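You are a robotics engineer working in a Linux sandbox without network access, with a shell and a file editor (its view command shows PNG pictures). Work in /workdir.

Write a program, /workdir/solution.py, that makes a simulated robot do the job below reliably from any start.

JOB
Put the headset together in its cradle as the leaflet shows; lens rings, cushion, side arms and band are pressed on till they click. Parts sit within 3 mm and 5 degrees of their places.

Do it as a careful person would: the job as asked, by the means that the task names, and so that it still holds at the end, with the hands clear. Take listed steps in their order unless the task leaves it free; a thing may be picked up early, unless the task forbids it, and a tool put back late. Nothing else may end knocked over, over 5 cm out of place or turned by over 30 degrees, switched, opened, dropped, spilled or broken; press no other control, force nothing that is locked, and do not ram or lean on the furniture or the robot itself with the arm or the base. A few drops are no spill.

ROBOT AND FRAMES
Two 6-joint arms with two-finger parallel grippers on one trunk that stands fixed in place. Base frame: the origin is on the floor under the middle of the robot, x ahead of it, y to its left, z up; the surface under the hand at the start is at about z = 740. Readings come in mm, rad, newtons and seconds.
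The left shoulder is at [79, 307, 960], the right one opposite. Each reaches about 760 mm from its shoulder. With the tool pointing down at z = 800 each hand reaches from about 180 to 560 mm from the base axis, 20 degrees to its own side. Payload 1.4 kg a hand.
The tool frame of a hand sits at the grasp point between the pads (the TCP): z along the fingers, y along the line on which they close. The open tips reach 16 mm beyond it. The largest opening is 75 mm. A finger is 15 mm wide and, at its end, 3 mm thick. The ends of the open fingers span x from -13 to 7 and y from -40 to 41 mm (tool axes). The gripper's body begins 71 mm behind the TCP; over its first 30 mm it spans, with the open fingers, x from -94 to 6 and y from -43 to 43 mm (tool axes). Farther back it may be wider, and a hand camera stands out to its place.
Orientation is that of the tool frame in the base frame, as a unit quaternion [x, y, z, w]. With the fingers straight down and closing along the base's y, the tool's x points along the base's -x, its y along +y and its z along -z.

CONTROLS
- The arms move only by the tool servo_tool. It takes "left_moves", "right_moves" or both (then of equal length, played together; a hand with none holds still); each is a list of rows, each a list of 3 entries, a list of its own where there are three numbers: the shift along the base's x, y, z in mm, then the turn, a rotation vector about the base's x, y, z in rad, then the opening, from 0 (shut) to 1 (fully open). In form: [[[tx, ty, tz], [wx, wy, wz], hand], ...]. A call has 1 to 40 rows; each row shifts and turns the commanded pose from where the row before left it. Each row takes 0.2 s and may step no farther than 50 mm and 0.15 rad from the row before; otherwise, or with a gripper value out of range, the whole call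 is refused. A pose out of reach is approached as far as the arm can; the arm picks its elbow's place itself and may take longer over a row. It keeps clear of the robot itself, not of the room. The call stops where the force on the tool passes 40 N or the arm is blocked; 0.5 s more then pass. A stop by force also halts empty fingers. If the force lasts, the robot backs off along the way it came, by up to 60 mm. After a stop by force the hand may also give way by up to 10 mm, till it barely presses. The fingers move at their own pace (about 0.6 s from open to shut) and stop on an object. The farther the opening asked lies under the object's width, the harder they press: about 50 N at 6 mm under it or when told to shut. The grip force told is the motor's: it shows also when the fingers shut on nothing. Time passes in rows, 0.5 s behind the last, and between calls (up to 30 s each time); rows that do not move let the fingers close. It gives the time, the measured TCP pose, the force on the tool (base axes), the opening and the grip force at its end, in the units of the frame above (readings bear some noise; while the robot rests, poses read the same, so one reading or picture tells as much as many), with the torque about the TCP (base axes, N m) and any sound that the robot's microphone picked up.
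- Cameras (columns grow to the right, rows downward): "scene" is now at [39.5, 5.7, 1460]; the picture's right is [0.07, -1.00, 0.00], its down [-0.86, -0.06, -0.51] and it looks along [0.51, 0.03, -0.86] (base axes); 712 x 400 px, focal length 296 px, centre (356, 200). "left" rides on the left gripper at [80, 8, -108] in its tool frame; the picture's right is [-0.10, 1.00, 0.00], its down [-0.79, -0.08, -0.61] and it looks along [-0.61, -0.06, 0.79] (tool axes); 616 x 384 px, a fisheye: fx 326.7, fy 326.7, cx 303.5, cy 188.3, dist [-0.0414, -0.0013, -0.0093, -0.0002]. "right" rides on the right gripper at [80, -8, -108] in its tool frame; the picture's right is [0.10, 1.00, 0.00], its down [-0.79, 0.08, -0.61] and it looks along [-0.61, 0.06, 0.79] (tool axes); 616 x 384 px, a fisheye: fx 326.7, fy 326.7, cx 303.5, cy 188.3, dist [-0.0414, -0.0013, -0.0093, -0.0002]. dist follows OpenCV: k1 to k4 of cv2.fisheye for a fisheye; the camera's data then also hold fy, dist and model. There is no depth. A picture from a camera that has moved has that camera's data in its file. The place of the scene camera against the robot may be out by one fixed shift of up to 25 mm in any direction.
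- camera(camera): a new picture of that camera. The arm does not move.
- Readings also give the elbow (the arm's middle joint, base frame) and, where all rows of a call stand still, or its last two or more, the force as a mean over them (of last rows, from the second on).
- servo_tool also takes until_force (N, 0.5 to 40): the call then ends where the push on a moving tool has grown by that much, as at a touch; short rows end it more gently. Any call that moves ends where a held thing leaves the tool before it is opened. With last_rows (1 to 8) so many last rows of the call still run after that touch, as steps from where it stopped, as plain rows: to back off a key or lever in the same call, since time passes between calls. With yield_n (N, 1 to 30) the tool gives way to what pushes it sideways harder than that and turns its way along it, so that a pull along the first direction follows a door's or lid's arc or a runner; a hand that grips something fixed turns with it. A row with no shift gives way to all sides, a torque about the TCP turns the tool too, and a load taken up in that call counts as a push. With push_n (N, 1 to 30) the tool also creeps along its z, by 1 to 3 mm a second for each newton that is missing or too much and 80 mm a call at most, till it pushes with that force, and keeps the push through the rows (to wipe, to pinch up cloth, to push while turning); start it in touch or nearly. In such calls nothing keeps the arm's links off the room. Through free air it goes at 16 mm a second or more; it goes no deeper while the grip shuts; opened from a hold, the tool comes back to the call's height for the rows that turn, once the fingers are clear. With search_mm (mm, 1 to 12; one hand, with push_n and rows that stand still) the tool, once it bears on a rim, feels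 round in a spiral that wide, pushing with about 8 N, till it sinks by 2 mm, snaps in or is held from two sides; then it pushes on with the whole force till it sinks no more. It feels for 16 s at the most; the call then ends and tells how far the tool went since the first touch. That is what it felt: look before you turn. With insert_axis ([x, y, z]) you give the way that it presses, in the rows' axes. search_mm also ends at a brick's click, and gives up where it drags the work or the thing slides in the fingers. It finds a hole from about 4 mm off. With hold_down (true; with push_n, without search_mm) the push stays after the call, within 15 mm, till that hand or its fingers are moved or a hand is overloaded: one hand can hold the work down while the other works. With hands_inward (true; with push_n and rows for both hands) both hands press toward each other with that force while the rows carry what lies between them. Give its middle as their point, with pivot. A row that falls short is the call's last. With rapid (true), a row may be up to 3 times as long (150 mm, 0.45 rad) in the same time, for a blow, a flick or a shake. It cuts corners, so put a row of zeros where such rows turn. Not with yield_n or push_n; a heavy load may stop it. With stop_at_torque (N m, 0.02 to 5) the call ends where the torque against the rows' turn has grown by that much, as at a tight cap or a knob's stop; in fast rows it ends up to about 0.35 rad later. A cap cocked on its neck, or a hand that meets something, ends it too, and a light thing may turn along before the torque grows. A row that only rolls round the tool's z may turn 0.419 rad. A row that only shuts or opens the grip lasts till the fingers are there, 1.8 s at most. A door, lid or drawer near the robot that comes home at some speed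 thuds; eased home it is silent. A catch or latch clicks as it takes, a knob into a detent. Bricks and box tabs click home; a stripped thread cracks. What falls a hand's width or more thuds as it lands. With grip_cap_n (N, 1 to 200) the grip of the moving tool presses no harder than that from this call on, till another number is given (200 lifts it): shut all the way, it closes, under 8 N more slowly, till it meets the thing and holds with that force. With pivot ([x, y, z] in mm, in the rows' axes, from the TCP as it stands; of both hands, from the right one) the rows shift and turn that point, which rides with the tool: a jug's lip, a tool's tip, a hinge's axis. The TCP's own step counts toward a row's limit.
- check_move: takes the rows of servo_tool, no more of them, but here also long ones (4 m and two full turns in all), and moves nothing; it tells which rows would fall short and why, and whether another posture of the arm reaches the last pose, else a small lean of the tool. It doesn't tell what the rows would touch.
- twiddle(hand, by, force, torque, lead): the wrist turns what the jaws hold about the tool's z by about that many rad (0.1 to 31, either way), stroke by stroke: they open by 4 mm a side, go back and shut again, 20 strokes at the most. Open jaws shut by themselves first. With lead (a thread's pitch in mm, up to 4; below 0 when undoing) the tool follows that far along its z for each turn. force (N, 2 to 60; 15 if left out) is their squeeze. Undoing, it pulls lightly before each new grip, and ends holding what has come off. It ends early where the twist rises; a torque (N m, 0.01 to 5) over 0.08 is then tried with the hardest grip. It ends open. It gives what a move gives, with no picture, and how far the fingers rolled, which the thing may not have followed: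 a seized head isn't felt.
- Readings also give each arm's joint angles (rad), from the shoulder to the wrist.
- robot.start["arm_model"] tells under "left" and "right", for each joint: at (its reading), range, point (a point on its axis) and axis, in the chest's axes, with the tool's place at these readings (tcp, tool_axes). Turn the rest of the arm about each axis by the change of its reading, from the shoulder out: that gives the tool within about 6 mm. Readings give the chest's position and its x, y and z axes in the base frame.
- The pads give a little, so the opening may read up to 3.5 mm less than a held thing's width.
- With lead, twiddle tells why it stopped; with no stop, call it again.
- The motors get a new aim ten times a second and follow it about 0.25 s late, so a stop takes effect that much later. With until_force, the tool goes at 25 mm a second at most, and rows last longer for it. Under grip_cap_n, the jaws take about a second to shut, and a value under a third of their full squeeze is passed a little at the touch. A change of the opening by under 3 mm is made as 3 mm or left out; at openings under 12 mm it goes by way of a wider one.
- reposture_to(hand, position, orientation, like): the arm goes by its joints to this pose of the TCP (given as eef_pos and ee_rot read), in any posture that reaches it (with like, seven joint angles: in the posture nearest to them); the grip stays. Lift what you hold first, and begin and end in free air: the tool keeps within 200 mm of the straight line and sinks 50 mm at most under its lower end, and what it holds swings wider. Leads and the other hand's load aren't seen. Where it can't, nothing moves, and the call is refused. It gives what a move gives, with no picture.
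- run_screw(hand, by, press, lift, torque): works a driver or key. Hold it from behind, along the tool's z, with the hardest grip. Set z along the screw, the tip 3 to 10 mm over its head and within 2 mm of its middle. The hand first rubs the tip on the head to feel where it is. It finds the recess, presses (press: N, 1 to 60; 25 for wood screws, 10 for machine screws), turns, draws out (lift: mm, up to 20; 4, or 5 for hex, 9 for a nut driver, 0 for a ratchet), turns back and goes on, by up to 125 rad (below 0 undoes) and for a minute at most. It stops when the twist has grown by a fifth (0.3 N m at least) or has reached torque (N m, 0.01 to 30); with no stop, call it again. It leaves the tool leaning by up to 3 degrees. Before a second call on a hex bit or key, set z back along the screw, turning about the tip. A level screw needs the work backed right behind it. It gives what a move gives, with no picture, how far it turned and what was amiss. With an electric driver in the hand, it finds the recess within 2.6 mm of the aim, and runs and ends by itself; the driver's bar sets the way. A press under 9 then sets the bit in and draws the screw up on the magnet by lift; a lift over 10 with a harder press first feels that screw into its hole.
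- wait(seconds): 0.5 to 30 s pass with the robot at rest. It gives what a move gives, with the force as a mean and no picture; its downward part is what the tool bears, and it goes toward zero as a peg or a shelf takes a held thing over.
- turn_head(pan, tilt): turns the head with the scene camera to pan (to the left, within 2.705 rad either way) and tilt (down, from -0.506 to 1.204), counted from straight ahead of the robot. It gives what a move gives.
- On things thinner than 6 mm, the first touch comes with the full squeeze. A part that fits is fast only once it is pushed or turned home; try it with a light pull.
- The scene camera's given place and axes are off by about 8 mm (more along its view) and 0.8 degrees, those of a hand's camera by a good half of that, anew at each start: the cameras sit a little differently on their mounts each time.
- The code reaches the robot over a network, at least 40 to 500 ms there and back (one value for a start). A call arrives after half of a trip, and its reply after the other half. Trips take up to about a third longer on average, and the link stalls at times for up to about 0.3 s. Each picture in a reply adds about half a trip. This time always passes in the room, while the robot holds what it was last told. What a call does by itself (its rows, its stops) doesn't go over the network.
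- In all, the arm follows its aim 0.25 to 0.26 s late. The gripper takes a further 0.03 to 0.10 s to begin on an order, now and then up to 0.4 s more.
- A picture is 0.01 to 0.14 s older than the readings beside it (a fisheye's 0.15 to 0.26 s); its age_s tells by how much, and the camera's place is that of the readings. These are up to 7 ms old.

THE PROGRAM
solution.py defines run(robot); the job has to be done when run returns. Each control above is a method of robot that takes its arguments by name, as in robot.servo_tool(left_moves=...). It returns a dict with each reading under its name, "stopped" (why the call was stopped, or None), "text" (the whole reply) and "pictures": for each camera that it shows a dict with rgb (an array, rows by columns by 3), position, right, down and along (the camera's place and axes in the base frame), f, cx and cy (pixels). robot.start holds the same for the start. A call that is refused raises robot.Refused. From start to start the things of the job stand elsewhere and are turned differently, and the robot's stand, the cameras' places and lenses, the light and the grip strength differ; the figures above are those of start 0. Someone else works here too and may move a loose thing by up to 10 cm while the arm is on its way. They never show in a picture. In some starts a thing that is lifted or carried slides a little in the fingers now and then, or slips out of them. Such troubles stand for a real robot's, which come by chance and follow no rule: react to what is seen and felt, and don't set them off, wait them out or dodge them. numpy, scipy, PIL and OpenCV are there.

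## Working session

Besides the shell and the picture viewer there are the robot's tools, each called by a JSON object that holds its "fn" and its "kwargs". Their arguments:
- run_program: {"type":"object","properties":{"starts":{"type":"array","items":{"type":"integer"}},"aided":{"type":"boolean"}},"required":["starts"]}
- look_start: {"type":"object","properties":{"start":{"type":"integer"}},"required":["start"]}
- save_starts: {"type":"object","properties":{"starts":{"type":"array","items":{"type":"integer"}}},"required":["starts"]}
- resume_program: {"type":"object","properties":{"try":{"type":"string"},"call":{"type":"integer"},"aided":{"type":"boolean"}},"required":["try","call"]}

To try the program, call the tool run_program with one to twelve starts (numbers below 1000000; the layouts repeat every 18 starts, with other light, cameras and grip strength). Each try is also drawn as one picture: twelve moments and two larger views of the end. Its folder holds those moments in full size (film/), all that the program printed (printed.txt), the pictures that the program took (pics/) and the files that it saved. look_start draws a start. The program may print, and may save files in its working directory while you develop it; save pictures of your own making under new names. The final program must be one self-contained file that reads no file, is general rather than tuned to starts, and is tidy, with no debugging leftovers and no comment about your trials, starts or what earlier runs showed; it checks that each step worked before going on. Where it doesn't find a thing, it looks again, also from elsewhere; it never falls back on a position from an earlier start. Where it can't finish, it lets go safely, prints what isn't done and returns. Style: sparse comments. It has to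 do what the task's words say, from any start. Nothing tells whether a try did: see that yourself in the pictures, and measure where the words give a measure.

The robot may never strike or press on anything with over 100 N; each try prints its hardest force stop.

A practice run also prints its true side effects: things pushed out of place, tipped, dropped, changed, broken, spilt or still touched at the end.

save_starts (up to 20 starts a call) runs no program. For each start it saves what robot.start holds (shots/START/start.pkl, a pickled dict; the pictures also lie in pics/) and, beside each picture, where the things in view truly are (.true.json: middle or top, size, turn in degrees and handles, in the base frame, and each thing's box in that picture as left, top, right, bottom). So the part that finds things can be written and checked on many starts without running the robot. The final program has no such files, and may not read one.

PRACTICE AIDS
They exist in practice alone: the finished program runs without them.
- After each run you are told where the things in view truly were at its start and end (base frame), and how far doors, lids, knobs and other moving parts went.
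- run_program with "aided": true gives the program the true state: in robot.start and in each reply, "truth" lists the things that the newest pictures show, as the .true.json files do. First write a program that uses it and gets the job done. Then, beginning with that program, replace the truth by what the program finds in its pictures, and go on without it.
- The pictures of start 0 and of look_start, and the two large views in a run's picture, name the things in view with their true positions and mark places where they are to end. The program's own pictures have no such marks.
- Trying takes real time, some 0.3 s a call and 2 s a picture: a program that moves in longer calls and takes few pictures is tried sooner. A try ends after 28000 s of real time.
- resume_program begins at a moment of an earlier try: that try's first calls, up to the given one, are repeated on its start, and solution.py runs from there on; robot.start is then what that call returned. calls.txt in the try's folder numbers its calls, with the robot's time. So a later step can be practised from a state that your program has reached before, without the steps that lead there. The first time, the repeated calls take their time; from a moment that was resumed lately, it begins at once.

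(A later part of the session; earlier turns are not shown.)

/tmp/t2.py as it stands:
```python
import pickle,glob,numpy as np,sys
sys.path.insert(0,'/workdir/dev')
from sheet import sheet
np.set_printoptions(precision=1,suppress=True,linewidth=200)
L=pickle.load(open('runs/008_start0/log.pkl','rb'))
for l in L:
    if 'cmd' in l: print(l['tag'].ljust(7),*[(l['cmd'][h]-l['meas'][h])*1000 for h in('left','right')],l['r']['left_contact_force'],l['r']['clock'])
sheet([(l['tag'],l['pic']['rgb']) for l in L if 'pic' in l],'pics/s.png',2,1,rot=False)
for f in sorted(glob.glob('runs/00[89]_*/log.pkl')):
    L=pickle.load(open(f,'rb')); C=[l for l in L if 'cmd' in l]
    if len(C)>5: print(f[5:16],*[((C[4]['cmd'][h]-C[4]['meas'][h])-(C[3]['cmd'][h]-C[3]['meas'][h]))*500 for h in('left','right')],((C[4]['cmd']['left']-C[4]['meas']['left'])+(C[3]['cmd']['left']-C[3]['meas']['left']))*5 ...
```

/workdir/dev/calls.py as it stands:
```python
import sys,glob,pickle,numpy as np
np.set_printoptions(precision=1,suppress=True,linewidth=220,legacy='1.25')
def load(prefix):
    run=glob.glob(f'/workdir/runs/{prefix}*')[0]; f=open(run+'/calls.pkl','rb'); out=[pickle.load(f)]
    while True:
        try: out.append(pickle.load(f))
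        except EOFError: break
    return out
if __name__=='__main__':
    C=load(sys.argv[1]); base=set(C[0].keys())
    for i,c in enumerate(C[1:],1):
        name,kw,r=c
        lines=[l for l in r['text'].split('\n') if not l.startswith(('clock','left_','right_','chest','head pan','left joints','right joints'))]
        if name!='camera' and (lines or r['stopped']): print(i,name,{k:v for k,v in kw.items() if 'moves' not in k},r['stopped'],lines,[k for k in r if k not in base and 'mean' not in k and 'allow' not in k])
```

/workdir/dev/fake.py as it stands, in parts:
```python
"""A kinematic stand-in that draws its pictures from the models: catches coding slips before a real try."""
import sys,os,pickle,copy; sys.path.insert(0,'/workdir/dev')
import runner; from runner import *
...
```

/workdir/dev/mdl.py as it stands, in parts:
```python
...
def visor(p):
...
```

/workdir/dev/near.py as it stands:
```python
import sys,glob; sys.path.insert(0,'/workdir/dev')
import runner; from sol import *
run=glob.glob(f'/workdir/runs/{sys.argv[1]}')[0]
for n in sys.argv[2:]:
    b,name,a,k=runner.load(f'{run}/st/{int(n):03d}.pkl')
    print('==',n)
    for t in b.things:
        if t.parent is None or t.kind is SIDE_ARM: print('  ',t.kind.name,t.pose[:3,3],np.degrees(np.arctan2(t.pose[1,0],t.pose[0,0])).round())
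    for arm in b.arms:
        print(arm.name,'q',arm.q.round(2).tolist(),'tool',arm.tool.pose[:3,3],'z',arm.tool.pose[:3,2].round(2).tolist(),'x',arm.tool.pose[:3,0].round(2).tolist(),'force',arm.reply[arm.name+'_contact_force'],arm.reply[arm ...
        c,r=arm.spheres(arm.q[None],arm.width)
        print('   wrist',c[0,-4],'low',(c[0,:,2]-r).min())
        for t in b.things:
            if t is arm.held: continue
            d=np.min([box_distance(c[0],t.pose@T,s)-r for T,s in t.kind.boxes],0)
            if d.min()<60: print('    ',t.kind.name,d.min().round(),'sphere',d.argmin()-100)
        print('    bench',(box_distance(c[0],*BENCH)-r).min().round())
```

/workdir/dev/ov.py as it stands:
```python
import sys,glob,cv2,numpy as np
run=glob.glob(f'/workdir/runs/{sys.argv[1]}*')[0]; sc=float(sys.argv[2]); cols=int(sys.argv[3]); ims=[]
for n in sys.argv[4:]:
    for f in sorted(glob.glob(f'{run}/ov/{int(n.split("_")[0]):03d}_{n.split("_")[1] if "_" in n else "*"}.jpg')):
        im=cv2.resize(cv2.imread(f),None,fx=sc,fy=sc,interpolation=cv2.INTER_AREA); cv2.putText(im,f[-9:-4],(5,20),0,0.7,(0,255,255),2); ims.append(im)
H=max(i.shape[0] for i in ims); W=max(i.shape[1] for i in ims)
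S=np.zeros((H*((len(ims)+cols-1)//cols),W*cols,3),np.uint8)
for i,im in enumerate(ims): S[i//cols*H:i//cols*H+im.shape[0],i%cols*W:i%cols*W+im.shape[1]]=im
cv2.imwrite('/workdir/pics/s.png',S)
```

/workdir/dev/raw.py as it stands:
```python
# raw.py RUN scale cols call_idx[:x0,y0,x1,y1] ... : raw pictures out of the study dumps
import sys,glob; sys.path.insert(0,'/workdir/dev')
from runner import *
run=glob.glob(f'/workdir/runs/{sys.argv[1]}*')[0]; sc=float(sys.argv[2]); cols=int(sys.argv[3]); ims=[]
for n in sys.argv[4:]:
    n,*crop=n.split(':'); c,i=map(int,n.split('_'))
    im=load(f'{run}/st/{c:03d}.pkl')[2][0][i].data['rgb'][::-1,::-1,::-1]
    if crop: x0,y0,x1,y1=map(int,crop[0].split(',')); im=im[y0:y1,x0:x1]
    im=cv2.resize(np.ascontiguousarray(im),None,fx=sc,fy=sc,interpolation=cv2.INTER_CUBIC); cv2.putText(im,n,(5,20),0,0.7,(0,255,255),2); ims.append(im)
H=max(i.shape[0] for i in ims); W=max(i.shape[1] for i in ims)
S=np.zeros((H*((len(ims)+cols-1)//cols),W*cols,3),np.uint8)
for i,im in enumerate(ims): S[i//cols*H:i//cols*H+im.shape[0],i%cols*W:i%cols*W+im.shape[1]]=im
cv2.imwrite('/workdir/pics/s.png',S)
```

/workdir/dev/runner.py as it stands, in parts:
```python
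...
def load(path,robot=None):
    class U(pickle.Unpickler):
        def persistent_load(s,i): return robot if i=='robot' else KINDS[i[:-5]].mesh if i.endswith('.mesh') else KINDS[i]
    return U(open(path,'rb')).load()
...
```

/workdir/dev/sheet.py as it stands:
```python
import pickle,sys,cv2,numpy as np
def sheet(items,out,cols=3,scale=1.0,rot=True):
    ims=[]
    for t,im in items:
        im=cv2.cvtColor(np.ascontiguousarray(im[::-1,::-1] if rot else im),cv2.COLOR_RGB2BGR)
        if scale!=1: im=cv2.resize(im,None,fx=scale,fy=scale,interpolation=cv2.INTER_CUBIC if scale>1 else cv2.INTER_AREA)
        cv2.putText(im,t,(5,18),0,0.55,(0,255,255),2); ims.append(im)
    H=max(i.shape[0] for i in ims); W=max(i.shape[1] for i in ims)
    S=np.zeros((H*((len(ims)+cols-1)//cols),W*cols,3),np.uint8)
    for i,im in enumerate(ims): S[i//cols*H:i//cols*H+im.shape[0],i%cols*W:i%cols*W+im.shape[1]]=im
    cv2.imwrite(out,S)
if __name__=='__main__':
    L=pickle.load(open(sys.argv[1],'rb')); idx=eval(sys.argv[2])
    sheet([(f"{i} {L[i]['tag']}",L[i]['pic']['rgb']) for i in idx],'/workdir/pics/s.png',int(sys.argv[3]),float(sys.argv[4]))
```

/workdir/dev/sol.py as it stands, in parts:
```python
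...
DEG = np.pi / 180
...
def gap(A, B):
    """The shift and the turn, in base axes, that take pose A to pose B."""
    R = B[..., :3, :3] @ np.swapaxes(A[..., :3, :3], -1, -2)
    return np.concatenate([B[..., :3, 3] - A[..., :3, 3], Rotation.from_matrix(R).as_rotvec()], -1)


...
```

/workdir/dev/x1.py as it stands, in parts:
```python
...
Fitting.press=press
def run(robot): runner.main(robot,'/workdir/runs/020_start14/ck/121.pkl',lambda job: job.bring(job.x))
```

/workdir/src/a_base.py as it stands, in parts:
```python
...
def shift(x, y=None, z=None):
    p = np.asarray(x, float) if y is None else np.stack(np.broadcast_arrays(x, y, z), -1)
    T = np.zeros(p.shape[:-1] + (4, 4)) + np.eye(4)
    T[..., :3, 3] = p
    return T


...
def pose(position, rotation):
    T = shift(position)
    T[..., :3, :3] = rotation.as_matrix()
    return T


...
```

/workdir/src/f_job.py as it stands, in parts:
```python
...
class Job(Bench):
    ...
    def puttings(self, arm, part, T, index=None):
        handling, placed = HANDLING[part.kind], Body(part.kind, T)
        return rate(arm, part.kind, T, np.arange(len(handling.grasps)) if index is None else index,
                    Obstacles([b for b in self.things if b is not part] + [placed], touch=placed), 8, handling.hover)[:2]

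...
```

```bash
cd /workdir && python3 - <<'E'
import json,glob
for d in (12,30,13,31,14,32):
  for f in glob.glob(f'shots/{d}/pics/*.true.json'):
    t=json.load(open(f)); print(d,f[-20:],[(x['name'][:8],x['centre'][:2],x['yaw']) for x in t['things']])
E
cat > dev/t3.py <<'E'
import sys; sys.path.insert(0,'/workdir/dev')
from fake import *
for r in ('020_start13','020_start14','020_start8','020_start10'):
    import glob
    f=sorted(glob.glob(f'/workdir/runs/{r}/ck/*.pkl'))
    for k in f:
        job=load(k)
        if len(job.seats)==3 and not any(a.held for a in job.arms): break
    cush=[b for b in job.things if b.kind is CUSHION][0]
    print(r,k[-7:],job.cradle.pose[:3,3],cush.pose[:3,3])
    for arm in job.arms:
        c=job.puttings(arm,cush,job.visor.pose@shift(0,0,67))[0][:32]
        print('  ',arm.name,arm.offsets[:6]/DEG,arm.offsets[6:],' '.join(f'{i}:{v:.1f}' for i,v in enumerate(c) if np.isfinite(v)))
E
python3 dev/t3.py
```

```text
12 /000_scene.true.json [('spacer f', [444.0, 273.0], -177.0), ('lens rin', [309.0, -36.0], -104.0), ('side arm', [363.0, -221.0], 11.0), ('lens rin', [492.0, -90.0], 127.0), ('side arm', [407.0, -212.0], 11.0), ('face cus', [362.0, 450.0], 175.0), ('battery ', [589.0, -352.0], -126.0), ('slotted ', [385.0, -217.0], 11.0), ('band res', [480.0, -305.0], 0.0)]
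12 /000_right.true.json [('spacer f', [444.0, 273.0], -177.0), ('lens rin', [309.0, -36.0], -104.0), ('side arm', [363.0, -221.0], 11.0), ('lens rin', [492.0, -90.0], 127.0), ('side arm', [407.0, -212.0], 11.0), ('face cus', [362.0, 450.0], 175.0), ('battery ', [589.0, -352.0], -126.0), ('slotted ', [385.0, -217.0], 11.0), ('band res', [480.0, -305.0], 0.0)]
12 s/000_left.true.json [('spacer f', [444.0, 273.0], -177.0), ('lens rin', [309.0, -36.0], -104.0), ('side arm', [363.0, -221.0], 11.0), ('lens rin', [492.0, -90.0], 127.0), ('side arm', [407.0, -212.0], 11.0), ('face cus', [362.0, 450.0], 175.0), ('battery ', [589.0, -352.0], -126.0), ('slotted ', [385.0, -217.0], 11.0), ('band res', [480.0, -305.0], 0.0)]
30 /000_scene.true.json [('spacer f', [444.0, 273.0], -177.0), ('lens rin', [309.0, -36.0], -104.0), ('side arm', [363.0, -221.0], 11.0), ('lens rin', [492.0, -90.0], 127.0), ('side arm', [407.0, -212.0], 11.0), ('face cus', [362.0, 450.0], 175.0), ('battery ', [589.0, -352.0], -126.0), ('slotted ', [385.0, -217.0], 11.0), ('headset ', [500.0, 70.0], -90.0), ('band res', [480.0, -305.0], 0.0)]
30 /000_right.true.json [('spacer f', [444.0, 273.0], -177.0), ('lens rin', [309.0, -36.0], -104.0), ('side arm', [363.0, -221.0], 11.0), ('lens rin', [492.0, -90.0], 127.0), ('side arm', [407.0, -212.0], 11.0), ('face cus', [362.0, 450.0], 175.0), ('battery ', [589.0, -352.0], -126.0), ('slotted ', [385.0, -217.0], 11.0), ('headset ', [500.0, 70.0], -90.0), ('band res', [480.0, -305.0], 0.0)]
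30 s/000_left.true.json [('spacer f', [444.0, 273.0], -177.0), ('lens rin', [309.0, -36.0], -104.0), ('side arm', [363.0, -221.0], 11.0), ('lens rin', [492.0, -90.0], 127.0), ('side arm', [407.0, -212.0], 11.0), ('face cus', [362.0, 450.0], 175.0), ('battery ', [589.0, -352.0], -126.0), ('slotted ', [385.0, -217.0], 11.0), ('headset ', [500.0, 70.0], -90.0), ('band res', [480.0, -305.0], 0.0)]
13 /000_scene.true.json [('spacer f', [484.0, 305.0], 161.0), ('lens rin', [458.0, 143.0], 152.0), ('side arm', [468.0, -215.0], -17.0), ('lens rin', [397.0, -18.0], 178.0), ('side arm', [511.0, -228.0], -17.0), ('face cus', [699.0, 381.0], 141.0), ('battery ', [549.0, -342.0], 172.0)]
13 /000_right.true.json [('spacer f', [484.0, 305.0], 161.0), ('lens rin', [458.0, 143.0], 152.0), ('side arm', [468.0, -215.0], -17.0), ('lens rin', [397.0, -18.0], 178.0), ('side arm', [511.0, -228.0], -17.0), ('face cus', [699.0, 381.0], 141.0), ('battery ', [549.0, -342.0], 172.0)]
13 s/000_left.true.json [('spacer f', [484.0, 305.0], 161.0), ('lens rin', [458.0, 143.0], 152.0), ('side arm', [468.0, -215.0], -17.0), ('lens rin', [397.0, -18.0], 178.0), ('side arm', [511.0, -228.0], -17.0), ('face cus', [699.0, 381.0], 141.0), ('battery ', [549.0, -342.0], 172.0)]
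31 /000_scene.true.json [('spacer f', [484.0, 305.0], 161.0), ('lens rin', [458.0, 143.0], 152.0), ('side arm', [468.0, -215.0], -17.0), ('lens rin', [397.0, -18.0], 178.0), ('side arm', [511.0, -228.0], -17.0), ('face cus', [699.0, 381.0], 141.0), ('battery ', [549.0, -342.0], 172.0), ('slotted ', [490.0, -222.0], -17.0), ('band res', [592.0, -340.0], -16.0)]
31 /000_right.true.json [('spacer f', [484.0, 305.0], 161.0), ('lens rin', [458.0, 143.0], 152.0), ('side arm', [468.0, -215.0], -17.0), ('lens rin', [397.0, -18.0], 178.0), ('side arm', [511.0, -228.0], -17.0), ('face cus', [699.0, 381.0], 141.0), ('battery ', [549.0, -342.0], 172.0), ('slotted ', [490.0, -222.0], -17.0), ('band res', [592.0, -340.0], -16.0)]
31 s/000_left.true.json [('spacer f', [484.0, 305.0], 161.0), ('lens rin', [458.0, 143.0], 152.0), ('side arm', [468.0, -215.0], -17.0), ('lens rin', [397.0, -18.0], 178.0), ('side arm', [511.0, -228.0], -17.0), ('face cus', [699.0, 381.0], 141.0), ('battery ', [549.0, -342.0], 172.0), ('slotted ', [490.0, -222.0], -17.0), ('band res', [592.0, -340.0], -16.0)]
14 /000_scene.true.json [('spacer f', [546.0, 252.0], -11.0), ('lens rin', [470.0, 95.0], -167.0), ('side arm', [450.0, -196.0], -12.0), ('lens rin', [433.0, -47.0], 174.0), ('side arm', [494.0, -205.0], -12.0), ('face cus', [467.0, 446.0], -117.0), ('battery ', [682.0, -401.0], 108.0), ('slotted ', [472.0, -200.0], -12.0)]
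14 /000_right.true.json [('spacer f', [546.0, 252.0], -11.0), ('lens rin', [470.0, 95.0], -167.0), ('side arm', [450.0, -196.0], -12.0), ('lens rin', [433.0, -47.0], 174.0), ('side arm', [494.0, -205.0], -12.0), ('face cus', [467.0, 446.0], -117.0), ('battery ', [682.0, -401.0], 108.0), ('slotted ', [472.0, -200.0], -12.0)]
14 s/000_left.true.json [('spacer f', [546.0, 252.0], -11.0), ('lens rin', [470.0, 95.0], -167.0), ('side arm', [450.0, -196.0], -12.0), ('lens rin', [433.0, -47.0], 174.0), ('side arm', [494.0, -205.0], -12.0), ('face cus', [467.0, 446.0], -117.0), ('battery ', [682.0, -401.0], 108.0), ('slotted ', [472.0, -200.0], -12.0)]
32 /000_scene.true.json [('spacer f', [546.0, 252.0], -11.0), ('lens rin', [470.0, 95.0], -167.0), ('side arm', [450.0, -196.0], -12.0), ('lens rin', [433.0, -47.0], 174.0), ('side arm', [494.0, -205.0], -12.0), ('face cus', [467.0, 446.0], -117.0), ('battery ', [682.0, -401.0], 108.0), ('slotted ', [472.0, -200.0], -12.0)]
32 /000_right.true.json [('spacer f', [546.0, 252.0], -11.0), ('lens rin', [470.0, 95.0], -167.0), ('side arm', [450.0, -196.0], -12.0), ('lens rin', [433.0, -47.0], 174.0), ('side arm', [494.0, -205.0], -12.0), ('face cus', [467.0, 446.0], -117.0), ('battery ', [682.0, -401.0], 108.0), ('slotted ', [472.0, -200.0], -12.0)]
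32 s/000_left.true.json [('spacer f', [546.0, 252.0], -11.0), ('lens rin', [470.0, 95.0], -167.0), ('side arm', [450.0, -196.0], -12.0), ('lens rin', [433.0, -47.0], 174.0), ('side arm', [494.0, -205.0], -12.0), ('face cus', [467.0, 446.0], -117.0), ('battery ', [682.0, -401.0], 108.0), ('slotted ', [472.0, -200.0], -12.0)]
020_start13 112.pkl [608.56  64.59 739.99] [707.37 373.89 740.51]
   left [-0.03 -0.23  0.12 -0.35  0.83  2.11] [ 6.03 -6.42 -0.08] 3:2.8 4:1.7 5:1.3 6:1.1 7:1.0
   right [ 0.14 -0.05 -0.46 -2.47 -1.32  1.69] [-6.16 -2.83  0.01] 30:3.5 31:1.7
020_start14 108.pkl [611.47  66.77 740.  ] [479.91 444.48 740.09]
   left [-0.19 -0.41 -0.09 -2.57  1.01  0.45] [-1.76 -3.81 -0.14] 3:4.9 4:2.0 5:1.4 6:1.1 7:1.0
   right [-0.38  0.21  0.15  2.54 -0.01 -1.11] [20.32 -3.66  0.33] 29:5.2 30:1.9 31:1.4
020_start8 111.pkl [524.35  36.52 739.99] [568.47 466.08 740.22]
   left [ 0.75 -0.3   0.39 -1.12 -0.71 -0.75] [-30.83  12.99   0.45] 2:2.7 3:1.7 4:1.4 5:1.1 6:1.0 7:0.9
   right [ 1.13  0.27 -0.21  1.3  -3.02  0.36] [-19.6   16.33   0.47] 27:2.1 28:1.5 29:1.2 30:1.0 31:0.9
020_start10 109.pkl [548.36 116.25 739.98] [568.73 444.54 740.08]
   left [-1.69 -0.52  0.34 -0.18  1.83 -2.2 ] [ 2.58  2.42 -0.24] 0:2.5 1:1.6 2:1.4 3:1.3 4:1.1 5:1.0 6:0.9 7:0.8 24:4.4 25:2.5 26:2.0 27:1.8 28:1.5 29:1.4 30:1.2 31:1.1
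   right [-1.66  0.4   0.51  3.11  0.29  1.45] [3.49 6.63 1.12] 29:2.6 30:1.6 31:1.2
```

```bash
cd /workdir && W=200 ./nv 020_start8 402 'find|lifted|checkpoint|study|hunt' | head -60; python3 dev/ov.py 020_start8 0.55 2 414 419 428 433
```

```text
[402] side arm left 2.94 24 0 direct
[405] close 0.90 112.93
[405] settle [-0.2 0.6 2.2] [4.1 -12.3 -4.7 -16.8 -10.8 21.6]
[406] settle [4.1 -0.2 -4.1] [1.1 -15.8 5 -29.4 -10.8 20.9]
[407] settle [1.9 1.1 1.8] [0.2 -17.1 8 -36.2 -3.7 21.3]
[408] settle [0.8 -0.2 2.4] [-1.2 -18.1 6.6 -35.3 0.6 21.3]
[409] settle [1 0.3 1.2] [-2.1 -18.2 6.1 -36.1 5 21.3]
[409] at grasp [-0.9 -0.2 -1.2 -0.4 0.4 -0.2] [1.1, -0.7, -0.5]
[410] width 8.20 8.80 [-0.4 -0.1 -1.4 -0.4 0.3 0 ]
[412] lookouts 19 [7 1 3 5] [2.5 2.9 3.4 3.7]
[413] watching [263.2 -17.1 198.5]
[415] seen [-27.2 19.9 45.8 3.8 5.4 0.1] 0.22/79 0.28/83 blur 7.02 [-0 -0 -0 -0 0 0]
[416] watching [282.6 -81.1 143.6]
[418] seen [-27.1 20.6 45.2 3.8 5.5 0.1] 0.22/76 0.25/72 blur 6.93 [-0 -0 -0 -0 0 0]
[419] watching [292.3 -13.9 273.9]
[421] seen [-27.1 20.1 45.6 3.8 5.5 0.1] 0.31/63 0.24/82 blur 17.70 [0 0 0 0 0 -0]
[422] watching [278.3 -78.3 267.6]
[424] seen [-27.1 19.9 45.3 3.8 5.4 0.1] 0.22/70 0.16/84 blur 17.73 [0 0 0 -0 0 0]
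[425] watching [274.2 -131.8 268.3]
[427] seen [-30.7 21.5 50.1 5 10.8 1.8] 0.09/70 0.54/98 blur 3.98 [-0 1.8 -5.9 -1.9 5.4 -0.3]
[428] watching [313.2 -87.1 221.4]
[428] TROUBLE the side arm could not be made out in the hand
[431] lookouts 7 [0 5 1 6] [9.9 11.2 11.7 12.7]
[432] watching [97.7 214.3 222.4]
[434] seen [12.9 -3.5 63.1 -1.4 -5.6 0.5] 0.39/90 0.58/90 blur 2.75 [-2.4 -1.1 4.5 -0.1 -3.9 -0.3]
[435] watching [-63.9 229.7 120.3]
[437] seen [13.6 -4.8 61 -3.4 -4.3 -0.4] 0.56/88 0.60/94 blur 1.78 [0.2 -0.5 2.8 0.6 -2.1 -0.2]
[438] watching [44.7 235.8 223.6]
[440] seen [12.5 -5.1 61.7 -3.7 -4.1 -0.6] 0.53/89 0.59/76 blur 1.61 [-0.1 -0 -0.1 0.3 -0.4 0.1]
[441] watching [-66.3 250.6 190.4]
[443] seen [12.3 -5.8 60.6 -3.7 -3.9 -0.4] 0.58/86 0.77/96 blur 1.65 [-0 -0.1 0.1 0.1 -0.1 -0.1]
[444] watching [-8.7 233.4 226.6]
[446] seen [11.5 -5 60.5 -4 -3.4 -0.9] 0.53/93 0.61/36 blur 1.84 [-0.2 -0.2 0.1 0.5 -0.4 -0 ]
[447] watching [51 229.9 119 ]
[447] TROUBLE the side arm could not be made out in the hand
[454] refound side arm [-66.2 86.4 -2 ]
[457] refound side arm [35 -237.1 -1 ]
[462] refound side arm [97.8 -64.7 1.2]
[467] refound side arm [10.1 14.2 4.8]
[486] TROUBLE the side arm was not found
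[491] refound side arm [-96.6 46.6 -2.8]
[496] refound side arm [-6.4 -10.9 6.3]
[501] refound side arm [7 23.5 0.9]
[520] TROUBLE the side arm was not found
[523] refound side arm [41.1 119.8 7.6]
[530] refound side arm [48.2 -191 0.7]
[537] refound side arm [38.2 25 -3.8]
[542] refound side arm [152.5 155.1 2.3]
[556] TROUBLE the side arm was not found
[566] refound side arm [-283.2 -129 3 ]
[571] refound side arm [0.5 16.2 0.4]
[578] refound side arm [286.3 106.1 3.5]
[583] refound side arm [-364.3 214.9 1.2]
[594] TROUBLE the side arm was not found
[604] refound side arm [73.4 -340.8 6.7]
[617] refound side arm [80.8 -43.5 -1.3]
[628] TROUBLE the side arm was not found
[633] refound side arm [-53.3 80.6 0.3]
[633] TROUBLE no way to take the side arm
[642] refound side arm [-27.4 -32.3 1.1]Traceback (most recent call last):
  File "/workdir/dev/ov.py", line 6, in <module>
    H=max(i.shape[0] for i in ims); W=max(i.shape[1] for i in ims)
ValueError: max() iterable argument is empty
```

```bash
cd /workdir && python3 dev/ov.py 020_start8 0.55 2 405 415 434
```

```text
(no output)
```

View /workdir/pics/s.png

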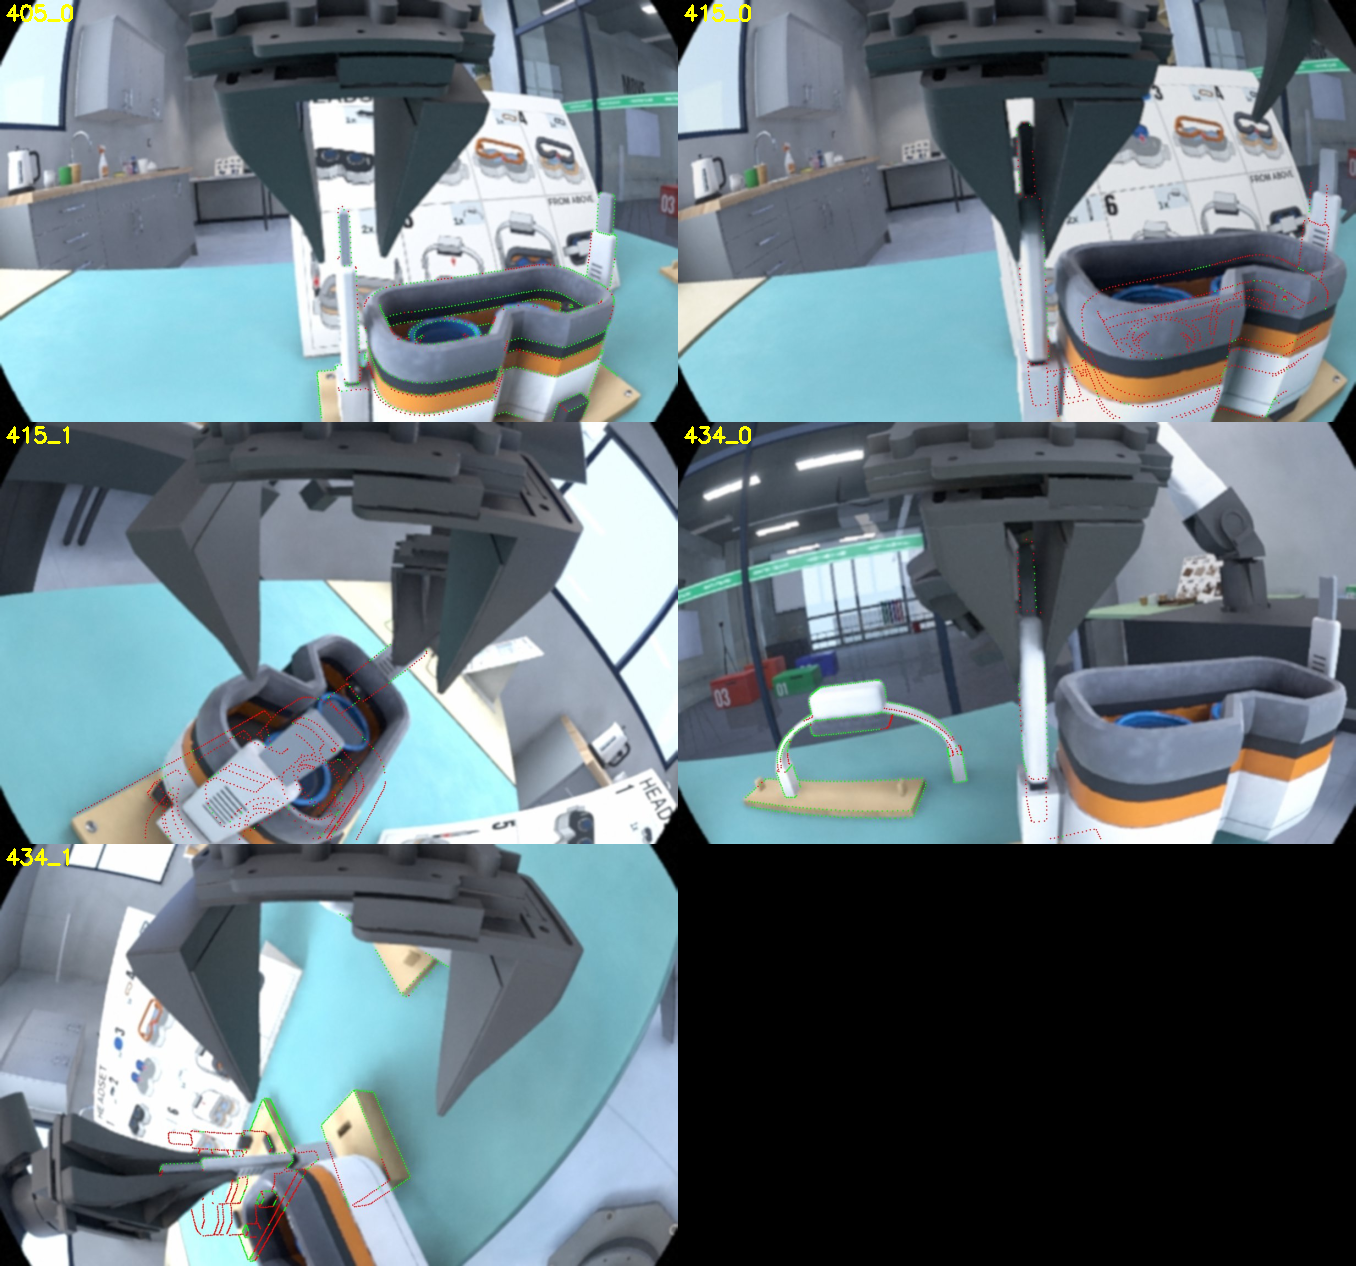

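```bash
cd /workdir && python3 dev/t2.py 020_start8 left 402 413; cat > dev/t4.py <<'E'
import sys; sys.path.insert(0,'/workdir/dev')
from calls import load
from sol import *
C=load(sys.argv[1]); side=sys.argv[2]; a,b=int(sys.argv[3]),int(sys.argv[4])
def P(r): return pose(r[side+'_eef_pos'],Rotation.from_quat(r[side+'_ee_rot']))
for i in range(a,b+1):
    name,kw,r=C[i]
    if side+'_moves' in kw: print(i,'moved',gap(P(C[i-1][2]),P(r))/[1,1,1,DEG,DEG,DEG],'asked',np.array([t+w for t,w,h in kw[side+'_moves']]).sum(0)/[1,1,1,DEG,DEG,DEG],r[side+'_contact_force'],r[side+'_wrist_torque'])
E
python3 dev/t4.py 020_start8 left 408 413; echo; W=200 ./nv 020_start10 205 | head -12;  python3 dev/t4.py 020_start10 left 218 224
```

```text
403 15 [ 5.  -3.6  7.1 -1.  -2.3  1.2] [510.7 114.5 890.7] [-2.5, 1.2, -0.8] 23.0  
404 1 [ 5.  -3.5  7.2 -1.  -2.3  1.2] [510.7 114.4 890.6] [-1.6, 2.0, -0.4] 23.0  
406 6 [ 8.6 -2.8  9.1 -1.4 -3.1  0.9] [543.9 113.9 855.9] [-3.6, 2.3, 0.8] 23.0  
407 1 [ 4.9 -2.7  4.3 -1.2 -2.4  0.8] [546.  112.4 850.5] [-1.3, 0.5, 0.4] 23.0  
408 1 [ 5.8 -4.7 16.6 -1.6 -3.2  0.9] [547.8 113.6 850. ] [-2.8, 1.1, -0.2] 23.0  
409 1 [ 8.3 -4.9 20.1 -1.6 -3.4  1.1] [547.5 112.8 851.3] [1.1, -0.7, -0.5] 23.0  
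410 1 [ 7.8 -5.4 19.9 -1.6 -3.4  0.7] [548.  113.3 851.5] [-0.2, 0.9, -0.7] 8.2  
411 7 [ 7.6 -4.9 43.8 -2.  -4.5 -0.3] [547.6 113.7 858.9] [0.8, -1.9, -11.5] 8.2  
412 9 [ 23.9 -18.8  51.1  -6.1  -9.2   1. ] [527.4 128.6 896.3] [2.1, -0.8, -6.9] 8.2  
408 moved [ 1.8  1.2 -0.5 -0.2 -0.7  0.4] asked [ 2.6 -0.8 11.8 -0.6 -1.5  0.5] [-2.8, 1.1, -0.2] [0.02, -0.06, 0.04]
409 moved [-0.3 -0.8  1.3  0.  -0.  -0.1] asked [ 2.2 -1.   4.9  0.1 -0.3  0.1] [1.1, -0.7, -0.5] [0.02, -0.05, -0.01]
410 moved [ 0.5  0.5  0.2 -0.  -0.   0.4] asked [0. 0. 0. 0. 0. 0.] [-0.2, 0.9, -0.7] [0.06, -0.11, 0.11]
411 moved [-0.4  0.4  7.4 -0.   1.3  1.1] asked [-0.5  0.9 31.2 -0.5  0.2  0.1] [0.8, -1.9, -11.5] [0.28, -0.44, 0.41]
412 moved [-20.2  14.9  37.4   3.5   3.    1.1] asked [-4.   1.  44.7 -0.8 -1.6  2.5] [2.1, -0.8, -6.9] [0.45, -0.03, 0.01]

[206] opened [0.2 1.1 1.4 0.4 -0.1 -0.1]
[209] after [0.6 0.6 1.6 0.1 0.2 0.3] 0.83 102
[212] side arm left 2.97 24 0 direct
[215] close 0.84 87.13
[222] width 8.10 8.80 [0.9 0.5 0 -0.1 0 0 ]
[224] lookouts 22 [1 3 5 13] [3.6 4 4 4 ]
[225] watching [-288.8 66.4 138.3]
[227] seen [-0.7 -0.2 65.8 0.2 -0.3 -0.1] 0.74/63 0.94/74 blur 0.89 [-0.9 0.2 2.5 0.1 -0.2 0.3]
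[230] hunt side arm [[0.64, 57.57], [0.81, 34.78]] 50.82 50.82
[230] hunt side arm [[0.64, 57.57], [0.81, 34.78]] 50.82 51.58
[230] seen [-1 -0.3 31.3 0.2 0.1 -0.6] 0.72/65 0.85/31 blur 1.32 [0.1 0.1 -0.7 0.2 -0 0.2]
[231] before [0.1 -0.8 28.6 0.1 -0 -0.1]
218 moved [ 34.9   0.2 -32.4  -0.5  -0.2   0. ] asked [ 39.5  -3.5 -32.4  -1.   -0.9  -0.2] [-1.0, 0.0, -0.2] [0.07, 0.02, 0.05]
219 moved [ 4.2  2.5 -5.8  0.1  0.   0.1] asked [ 4.7  0.5 -5.2  0.  -0.   0. ] [-3.7, 1.6, 0.3] [0.03, 0.03, 0.03]
220 moved [ 0.  -2.1 -1.4  0.1 -0.  -0.1] asked [-2.3 -2.2 -0.8  0.2  0.2  0.1] [-2.4, 3.6, -0.3] [0.01, 0.03, -0.02]
221 moved [ 1.4  1.1  1.7 -0.1 -0.1  0.1] asked [ 1.2  1.7  9.9 -0.5 -0.7  0.2] [-0.7, 0.3, -0.6] [-0.03, -0.02, -0.02]
222 moved [ 0.  -0.3  0.1 -0.2 -0.  -0.1] asked [0. 0. 0. 0. 0. 0.] [0.1, -0.6, -0.2] [0.03, -0.02, 0.01]
223 moved [-1.1  1.1 27.9  0.4  0.6  0. ] asked [ 1.3  0.3 34.4 -0.2 -0.1  0. ] [0.8, 0.5, -1.8] [0.0, -0.04, 0.02]
224 moved [ -0.4 185.   34.9  -0.2  -0.7  -0.3] asked [  1.4 186.5  25.6   0.4  -0.5   0.1] [-1.2, -0.4, 0.5] [0.06, 0.06, 0.03]
```

```bash
cd /workdir && cat > dev/t5.py <<'E'
import sys; sys.path.insert(0,'/workdir/dev')
from calls import load
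for run in sys.argv[1:]:
    C=load(run); print(run,[(i,c[0][:3],str(c[2].get('heard'))[:40]) for i,c in enumerate(C[1:],1) if c[2].get('heard')])
E
python3 dev/t5.py 020_start8 020_start13 020_start14 020_start10 020_start16; python3 dev/t2.py 020_start8 left 322 334;  python3 dev/t4.py 020_start8 left 322 334; cat runs/020_start8/printed.txt | tail -30
```

```text
020_start8 [(49, 'ser', 'snap'), (75, 'ser', 'snap'), (252, 'ser', 'snap'), (397, 'ser', 'snap')]
020_start13 [(52, 'ser', 'snap'), (78, 'ser', 'snap'), (328, 'ser', 'snap'), (434, 'ser', 'snap'), (471, 'ser', 'snap')]
020_start14 [(44, 'ser', 'snap'), (72, 'ser', 'snap'), (274, 'ser', 'snap'), (376, 'ser', 'snap')]
020_start10 [(47, 'ser', 'snap'), (75, 'ser', 'snap'), (155, 'ser', 'snap'), (240, 'ser', 'snap'), (275, 'ser', 'snap'), (340, 'ser', 'snap')]
020_start16 [(47, 'ser', 'snap'), (74, 'ser', 'snap'), (134, 'ser', 'snap'), (224, 'ser', 'snap'), (258, 'ser', 'snap'), (288, 'ser', 'snap')]
322 1 [ 3.2  0.8  1.1 -0.4 -1.3  0.6] [543.4 116.1 872.4] [-0.3, -0.8, 1.6] 8.0  
323 1 [ 4.1  0.2  2.2 -0.7 -1.6  0.8] [543.4 116.  872.3] [-0.7, 0.0, 2.2] 8.0  
324 4 [-1.7  3.7 -2.5  0.2 -0.4  1. ] [544.5 115.6 856.6] [2.1, -0.8, 1.4] 8.0  
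325 14 [-1.4  3.8 -1.   0.4 -0.4  0.8] [544.2 115.5 855.1] [-0.8, 0.6, 1.1] 8.0  
328 15 [-11.    5.6 -19.3   0.8   2.4   0.8] [543.8 115.  848.7] [-2.3, 1.4, 7.0] 8.0  
331 18 [-5.   3.1 -9.8 -0.   0.9  1. ] [545.  114.7 849.2] [0.1, 0.3, 6.5] 8.0  
332 1 [-0.7  1.  -0.7 -0.7 -0.9  1. ] [540.7 116.8 840.1] [0.4, -1.3, 1.3] 16.0  
333 10 [ 2.  -1.5 12.9 -1.  -2.6  1.2] [491.2 119.7 857.5] [2.9, -0.8, -1.1] 16.0  
322 moved [ 0.6  0.1  0.1  0.2 -0.1 -0.2] asked [ 2.7 -1.7  3.3  0.2 -0.5 -0.7] [-0.3, -0.8, 1.6] [-0.02, 0.09, 0.02]
323 moved [ 0.  -0.1 -0.1 -0.   0.2  0. ] asked [ 0.9 -0.7  1.  -0.4 -0.2  0.2] [-0.7, 0.0, 2.2] [-0.01, 0.05, 0.0]
324 moved [  1.1  -0.4 -15.7  -0.2  -0.2   0.1] asked [ -4.7   3.1 -20.5   0.8   1.1   0.2] [2.1, -0.8, 1.4] [-0.03, -0.02, -0.06]
325 moved [-0.3 -0.1 -1.5 -0.2 -0.   0.2] asked [ 0.  0.  0. -0. -0.  0.] [-0.8, 0.6, 1.1] [-0.01, -0.03, -0.02]
the cushion did not click
the cushion did not click
the fingers missed the cushion
the cushion did not click
the side arm could not be made out in the hand
the side arm could not be made out in the hand
the side arm could not be made out in the hand
the side arm was not found
the side arm was not found
the side arm was not found
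the side arm was not found
the side arm was not found
no way to take the side arm
the side arm was not found
Not put on: side arm, bandTraceback (most recent call last):
  File "/workdir/dev/t4.py", line 8, in <module>
    if side+'_moves' in kw: print(i,'moved',gap(P(C[i-1][2]),P(r))/[1,1,1,DEG,DEG,DEG],'asked',np.array([t+w for t,w,h in kw[side+'_moves']]).sum(0)/[1,1,1,DEG,DEG,DEG],r[side+'_contact_force'],r[side+'_wrist_torque'])
                                                ~^^^^^^^^^^^
  File "/workdir/dev/t4.py", line 5, in P
    def P(r): return pose(r[side+'_eef_pos'],Rotation.from_quat(r[side+'_ee_rot']))
                          ~^^^^^^^^^^^^^^^^^
KeyError: 'left_eef_pos'
```

```bash
cd /workdir && W=200 ./nv 020_start0 56 'find|lifted|checkpoint|study|hunt|settle' | head -75
```

```text
[56] refound lens ring [0.1 -2.9 -1.8]
[56] lens ring right 4.82 11 0 direct
[59] close 0.81 116
[61] at grasp [0.1 0.1 1.2 0.1 -0 -0 ] [0.8, -0.3, 1.1]
[62] width 0 46.80 [-0.8 -1 -1.3 0 0 -0.1]
[64] TROUBLE the fingers missed the lens ring
[66] refound lens ring [-45.8 -18.2 -0.9]
[66] lens ring right 5.97 2 0 direct
[69] close 0.88 99.86
[73] at grasp [-0 0.1 0.2 0 0.1 0.2] [-0.2, -0.1, 1.3]
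[74] width 45.50 46.80 [0 0.4 -0.1 0.2 -0 0.2]
[77] lookouts 9 [8 0 1 4] [-2.3 -1.2 -1.1 -1 ]
[78] watching [-274.2 0 118.3]
[80] seen [0.9 -0 29.3 1 -0.1 0.3] 0.86/89 0.94/21 blur 0.55 [0 0.1 0.3 0.6 -0.3 0.1]
[83] seen [1.8 -0.2 17.4 -0.1 -0.2 -0.1] 0.91/91 0.99/27 blur 0.43 [0 0.1 -0.1 -0.5 0.2 -0.2]
[87] before [-0.7 -2.6 11.1 -0.1 0.4 -0.2]
[91] seen [0.5 0 5.7 -0.2 -0.9 -0.7] 0.97/81 0.96/35 blur 0.39 [0 -0.1 0.1 -0.1 0.3 0.3]
[91] lean 0 2 [0.5 0 5.7 -0.2 -0.9 -0.7] [-0.1, 0.3, 2.3]
[94] seen [0.5 0.1 5.5 0.1 -1 -1.1] 0.95/84 0.98/36 blur 0.38 [-0 -0 0.1 0 0 0.3]
[94] lean 0 6 [0.5 0.1 5.5 0.1 -1 -1.1] [2.6, 2.6, 2.2]
[97] seen [0.4 0.2 5.2 0.6 -0.9 -1.3] 0.96/81 0.97/35 blur 0.38 [-0 -0 -0 0.1 -0 0.2]
[97] lean 0 10 [0.4 0.2 5.2 0.6 -0.9 -1.3] [0.7, 1.7, 7.1]
[100] seen [0.4 0.3 4.9 1.1 -0.6 -1.4] 0.95/82 1/35 blur 0.38 [-0 -0 -0 -0 -0 0.1]
[100] -- again
[104] seen [0.7 -0.3 17.4 0.1 0.1 -0.4] 0.89/89 0.97/32 blur 0.39 [-0 0 -0 -0 -0.2 0.1]
[108] before [0.3 -1 12.4 -0 0.1 -0.2]
[112] seen [0.6 -0.2 5.9 -0.1 -0.6 -0.5] 0.94/82 0.96/38 blur 0.37 [-0 -0 0.1 -0.1 0 0.2]
[112] lean 0 2 [0.6 -0.2 5.9 -0.1 -0.6 -0.5] [0.3, 0.3, 2.1]
[115] seen [0.6 -0.1 5.7 0.1 -0.8 -1.1] 0.96/81 0.97/38 blur 0.37 [0 0 -0 -0.1 0.1 0.2]
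[115] lean 0 6 [0.6 -0.1 5.7 0.1 -0.8 -1.1] [-3.0, -4.0, 1.9]
[118] seen [0.5 0 5.4 0.7 -1.2 -1.6] 0.94/80 0.98/38 blur 0.38 [0 -0 -0.1 -0.2 0 0.4]
[118] lean 0 10 [0.5 0 5.4 0.7 -1.2 -1.6] [-2.4, -2.1, 6.3]
[121] seen [0.4 0.2 4.9 1.6 -0.8 -1.7] 0.94/78 0.98/35 blur 0.38 [-0 -0 0 -0 -0 0.1]
[121] -- again
[127] seen [-0 -0.5 13.9 0.1 0.3 -0.1] 0.88/88 0.95/29 blur 0.39 [-0.1 0.1 0.1 -0.2 -0.2 0.1]
[127] before [-0 -0.5 13.9 0.1 0.3 -0.1]
[131] seen [0.6 -0.2 6.1 0.1 -0.9 -0.3] 0.93/80 0.96/35 blur 0.38 [0.1 -0.1 -0.1 0.2 0.2 -0 ]
[131] lean 0 2 [0.6 -0.2 6.1 0.1 -0.9 -0.3] [1.1, 1.7, 3.9]
[134] seen [0.6 -0.2 6.1 0.2 -1 -0.4] 0.93/82 0.94/35 blur 0.37 [0 -0 -0 0.1 0.1 0 ]
[134] lean 0 6 [0.6 -0.2 6.1 0.2 -1 -0.4] [-1.2, -3.5, 1.9]
[137] seen [0.5 -0.2 6 0.2 -0.7 -0.4] 0.93/80 0.93/35 blur 0.37 [0 -0 0 0.1 -0 -0 ]
[137] lean 0 10 [0.5 -0.2 6 0.2 -0.7 -0.4] [0.5, -0.6, 6.9]
[140] seen [0.3 -0.2 5.5 0.8 -0.5 -0.8] 0.91/81 0.97/39 blur 0.37 [0 0 -0 -0 0.1 -0 ]
[140] -- again
[145] seen [0.9 1.8 17.6 0.6 -0.4 -0.2] 0.92/86 0.95/33 blur 0.38 [-0 0 -0.1 0.1 -0.1 -0 ]
[149] before [-1.1 0.2 14.2 -0.2 0.3 0.1]
[153] seen [0.5 0.3 6.6 -0.3 -1 0 ] 0.91/82 0.96/34 blur 0.38 [-0.1 -0 0.2 0.1 0 -0 ]
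[153] lean 0 2 [0.5 0.3 6.6 -0.3 -1 0 ] [2.4, 2.9, 5.2]
[156] seen [0.4 0.2 6.5 -0 -1.2 -0.1] 0.91/84 0.94/35 blur 0.38 [0 -0 0 0 0 -0]
[156] lean 0 6 [0.4 0.2 6.5 -0 -1.2 -0.1] [2.8, 2.7, 2.9]
[159] seen [0.2 0.3 6.1 0.5 -0.8 -0.3] 0.88/84 0.95/35 blur 0.38 [0 -0 0 0.1 0 0 ]
[159] lean 0 10 [0.2 0.3 6.1 0.5 -0.8 -0.3] [-1.1, -1.2, 6.6]
[162] seen [0.1 0.4 5.8 0.8 -0.4 -0.5] 0.89/83 0.94/35 blur 0.37 [0 -0 -0 0.1 -0 -0 ]
[162] -- again
[166] seen [-0.2 -0.3 16.9 0 0.2 -0.3] 0.87/88 0.92/35 blur 0.38 [0.2 0.1 -0.2 -0.2 0 0.1]
[170] before [-3.4 -1.8 10.1 -0.6 0.6 0.1]
[174] seen [0.4 0.4 6.6 -0.2 -0.7 0 ] 0.92/82 0.96/34 blur 0.38 [-0.1 -0 0.2 0 -0.1 -0 ]
[174] lean 0 2 [0.4 0.4 6.6 -0.2 -0.7 0 ] [0.8, 0.0, 4.3]
[177] seen [0.3 0.3 6.4 0.1 -1 -0.2] 0.94/80 0.95/35 blur 0.38 [-0 -0 0.1 -0.1 -0 0 ]
[177] lean 0 6 [0.3 0.3 6.4 0.1 -1 -0.2] [-0.2, -0.7, 4.9]
[180] seen [0.3 0.3 6.3 0.3 -1.1 -0.3] 0.92/81 0.91/35 blur 0.38 [0 -0 -0 -0 0.1 -0 ]
[180] lean 0 10 [0.3 0.3 6.3 0.3 -1.1 -0.3] [1.5, 0.6, 7.9]
[183] seen [0.2 0.3 5.9 0.8 -0.7 -0.6] 0.88/82 0.98/35 blur 0.37 [0 -0 -0 0.1 0 0 ]
[183] -- again
[188] seen [-0.3 0.5 13.9 0.2 -0.1 0.2] 0.88/86 0.96/31 blur 0.39 [-0 0.1 -0 -0 -0.1 -0 ]
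[188] before [-0.3 0.5 13.9 0.2 -0.1 0.2]
[192] seen [0.5 0.5 6.7 -0 -0.9 0.2] 0.87/85 0.93/36 blur 0.37 [-0 -0.1 0.1 0.1 0 0.1]
[192] lean 0 2 [0.5 0.5 6.7 -0 -0.9 0.2] [-1.0, -0.8, 3.0]
[195] seen [0.4 0.3 6.6 0.1 -1.1 -0.1] 0.89/84 0.93/35 blur 0.37 [-0 -0 -0 0.1 0.1 0 ]
[195] lean 0 6 [0.4 0.3 6.6 0.1 -1.1 -0.1] [0.3, 0.1, 4.3]
[198] seen [0.3 0.3 6.3 0.4 -0.8 -0.3] 0.89/84 0.93/35 blur 0.37 [0 -0 -0 -0 0.1 0 ]
[198] lean 0 10 [0.3 0.3 6.3 0.4 -0.8 -0.3] [2.1, -0.1, 7.5]
[201] seen [0.2 0.4 5.9 0.8 -0.7 -0.5] 0.94/81 0.97/35 blur 0.37 [-0.1 0 0.1 0 -0.1 -0.1]
[201] -- again
[205] seen [-0.8 1.2 17.9 -0 0.3 0.1] 0.89/89 1/35 blur 0.37 [0 0.1 -0 -0.2 -0.2 0 ]
```

```bash
cd /workdir && python3 dev/raw.py 020_start0 1.3 2 100_0 100_1; python3 dev/near.py 020_start0 100 | tail -14
```

```text
   band [ 616.9 -503.4  739.4] 73.0
   slotted block [ 494.8 -212.7  740. ] 24.0
   side arm [ 474.3 -221.5  746. ] 23.0
   side arm [ 515.6 -203.8  745.8] 24.0
   band rest [ 606.5 -439.3  740. ] 152.0
left q [-0.11, 0.77, 1.19, 1.11, -0.84, -1.95] tool [531.1 147.7 899.9] z [-0.05, -0.77, -0.63] x [0.43, 0.55, -0.71] force [0.1, 0.4, 0.2] [0.05, 0.05, 0.03] elbow [262.0, 277.0, 1150.0]
   wrist [ 519.7  254.  1109.1] low 872.5225777099654
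    bench 87.0
right q [0.76, 1.04, 0.98, 1.0, -0.24, 1.87] tool [504.7  -3.3 814.9] z [0.22, -0.11, -0.97] x [0.84, -0.49, 0.25] force [-0.6, -0.5, 9.5] [0.21, 0.1, -0.13] elbow [239.0, -128.2, 1092.9]
   wrist [ 427.    33.2 1040.4] low 799.6530894638314
     cradle 29.0 sphere -70
     visor -0.0 sphere -27
     lens ring 18.0 sphere -90
    bench 64.0
```

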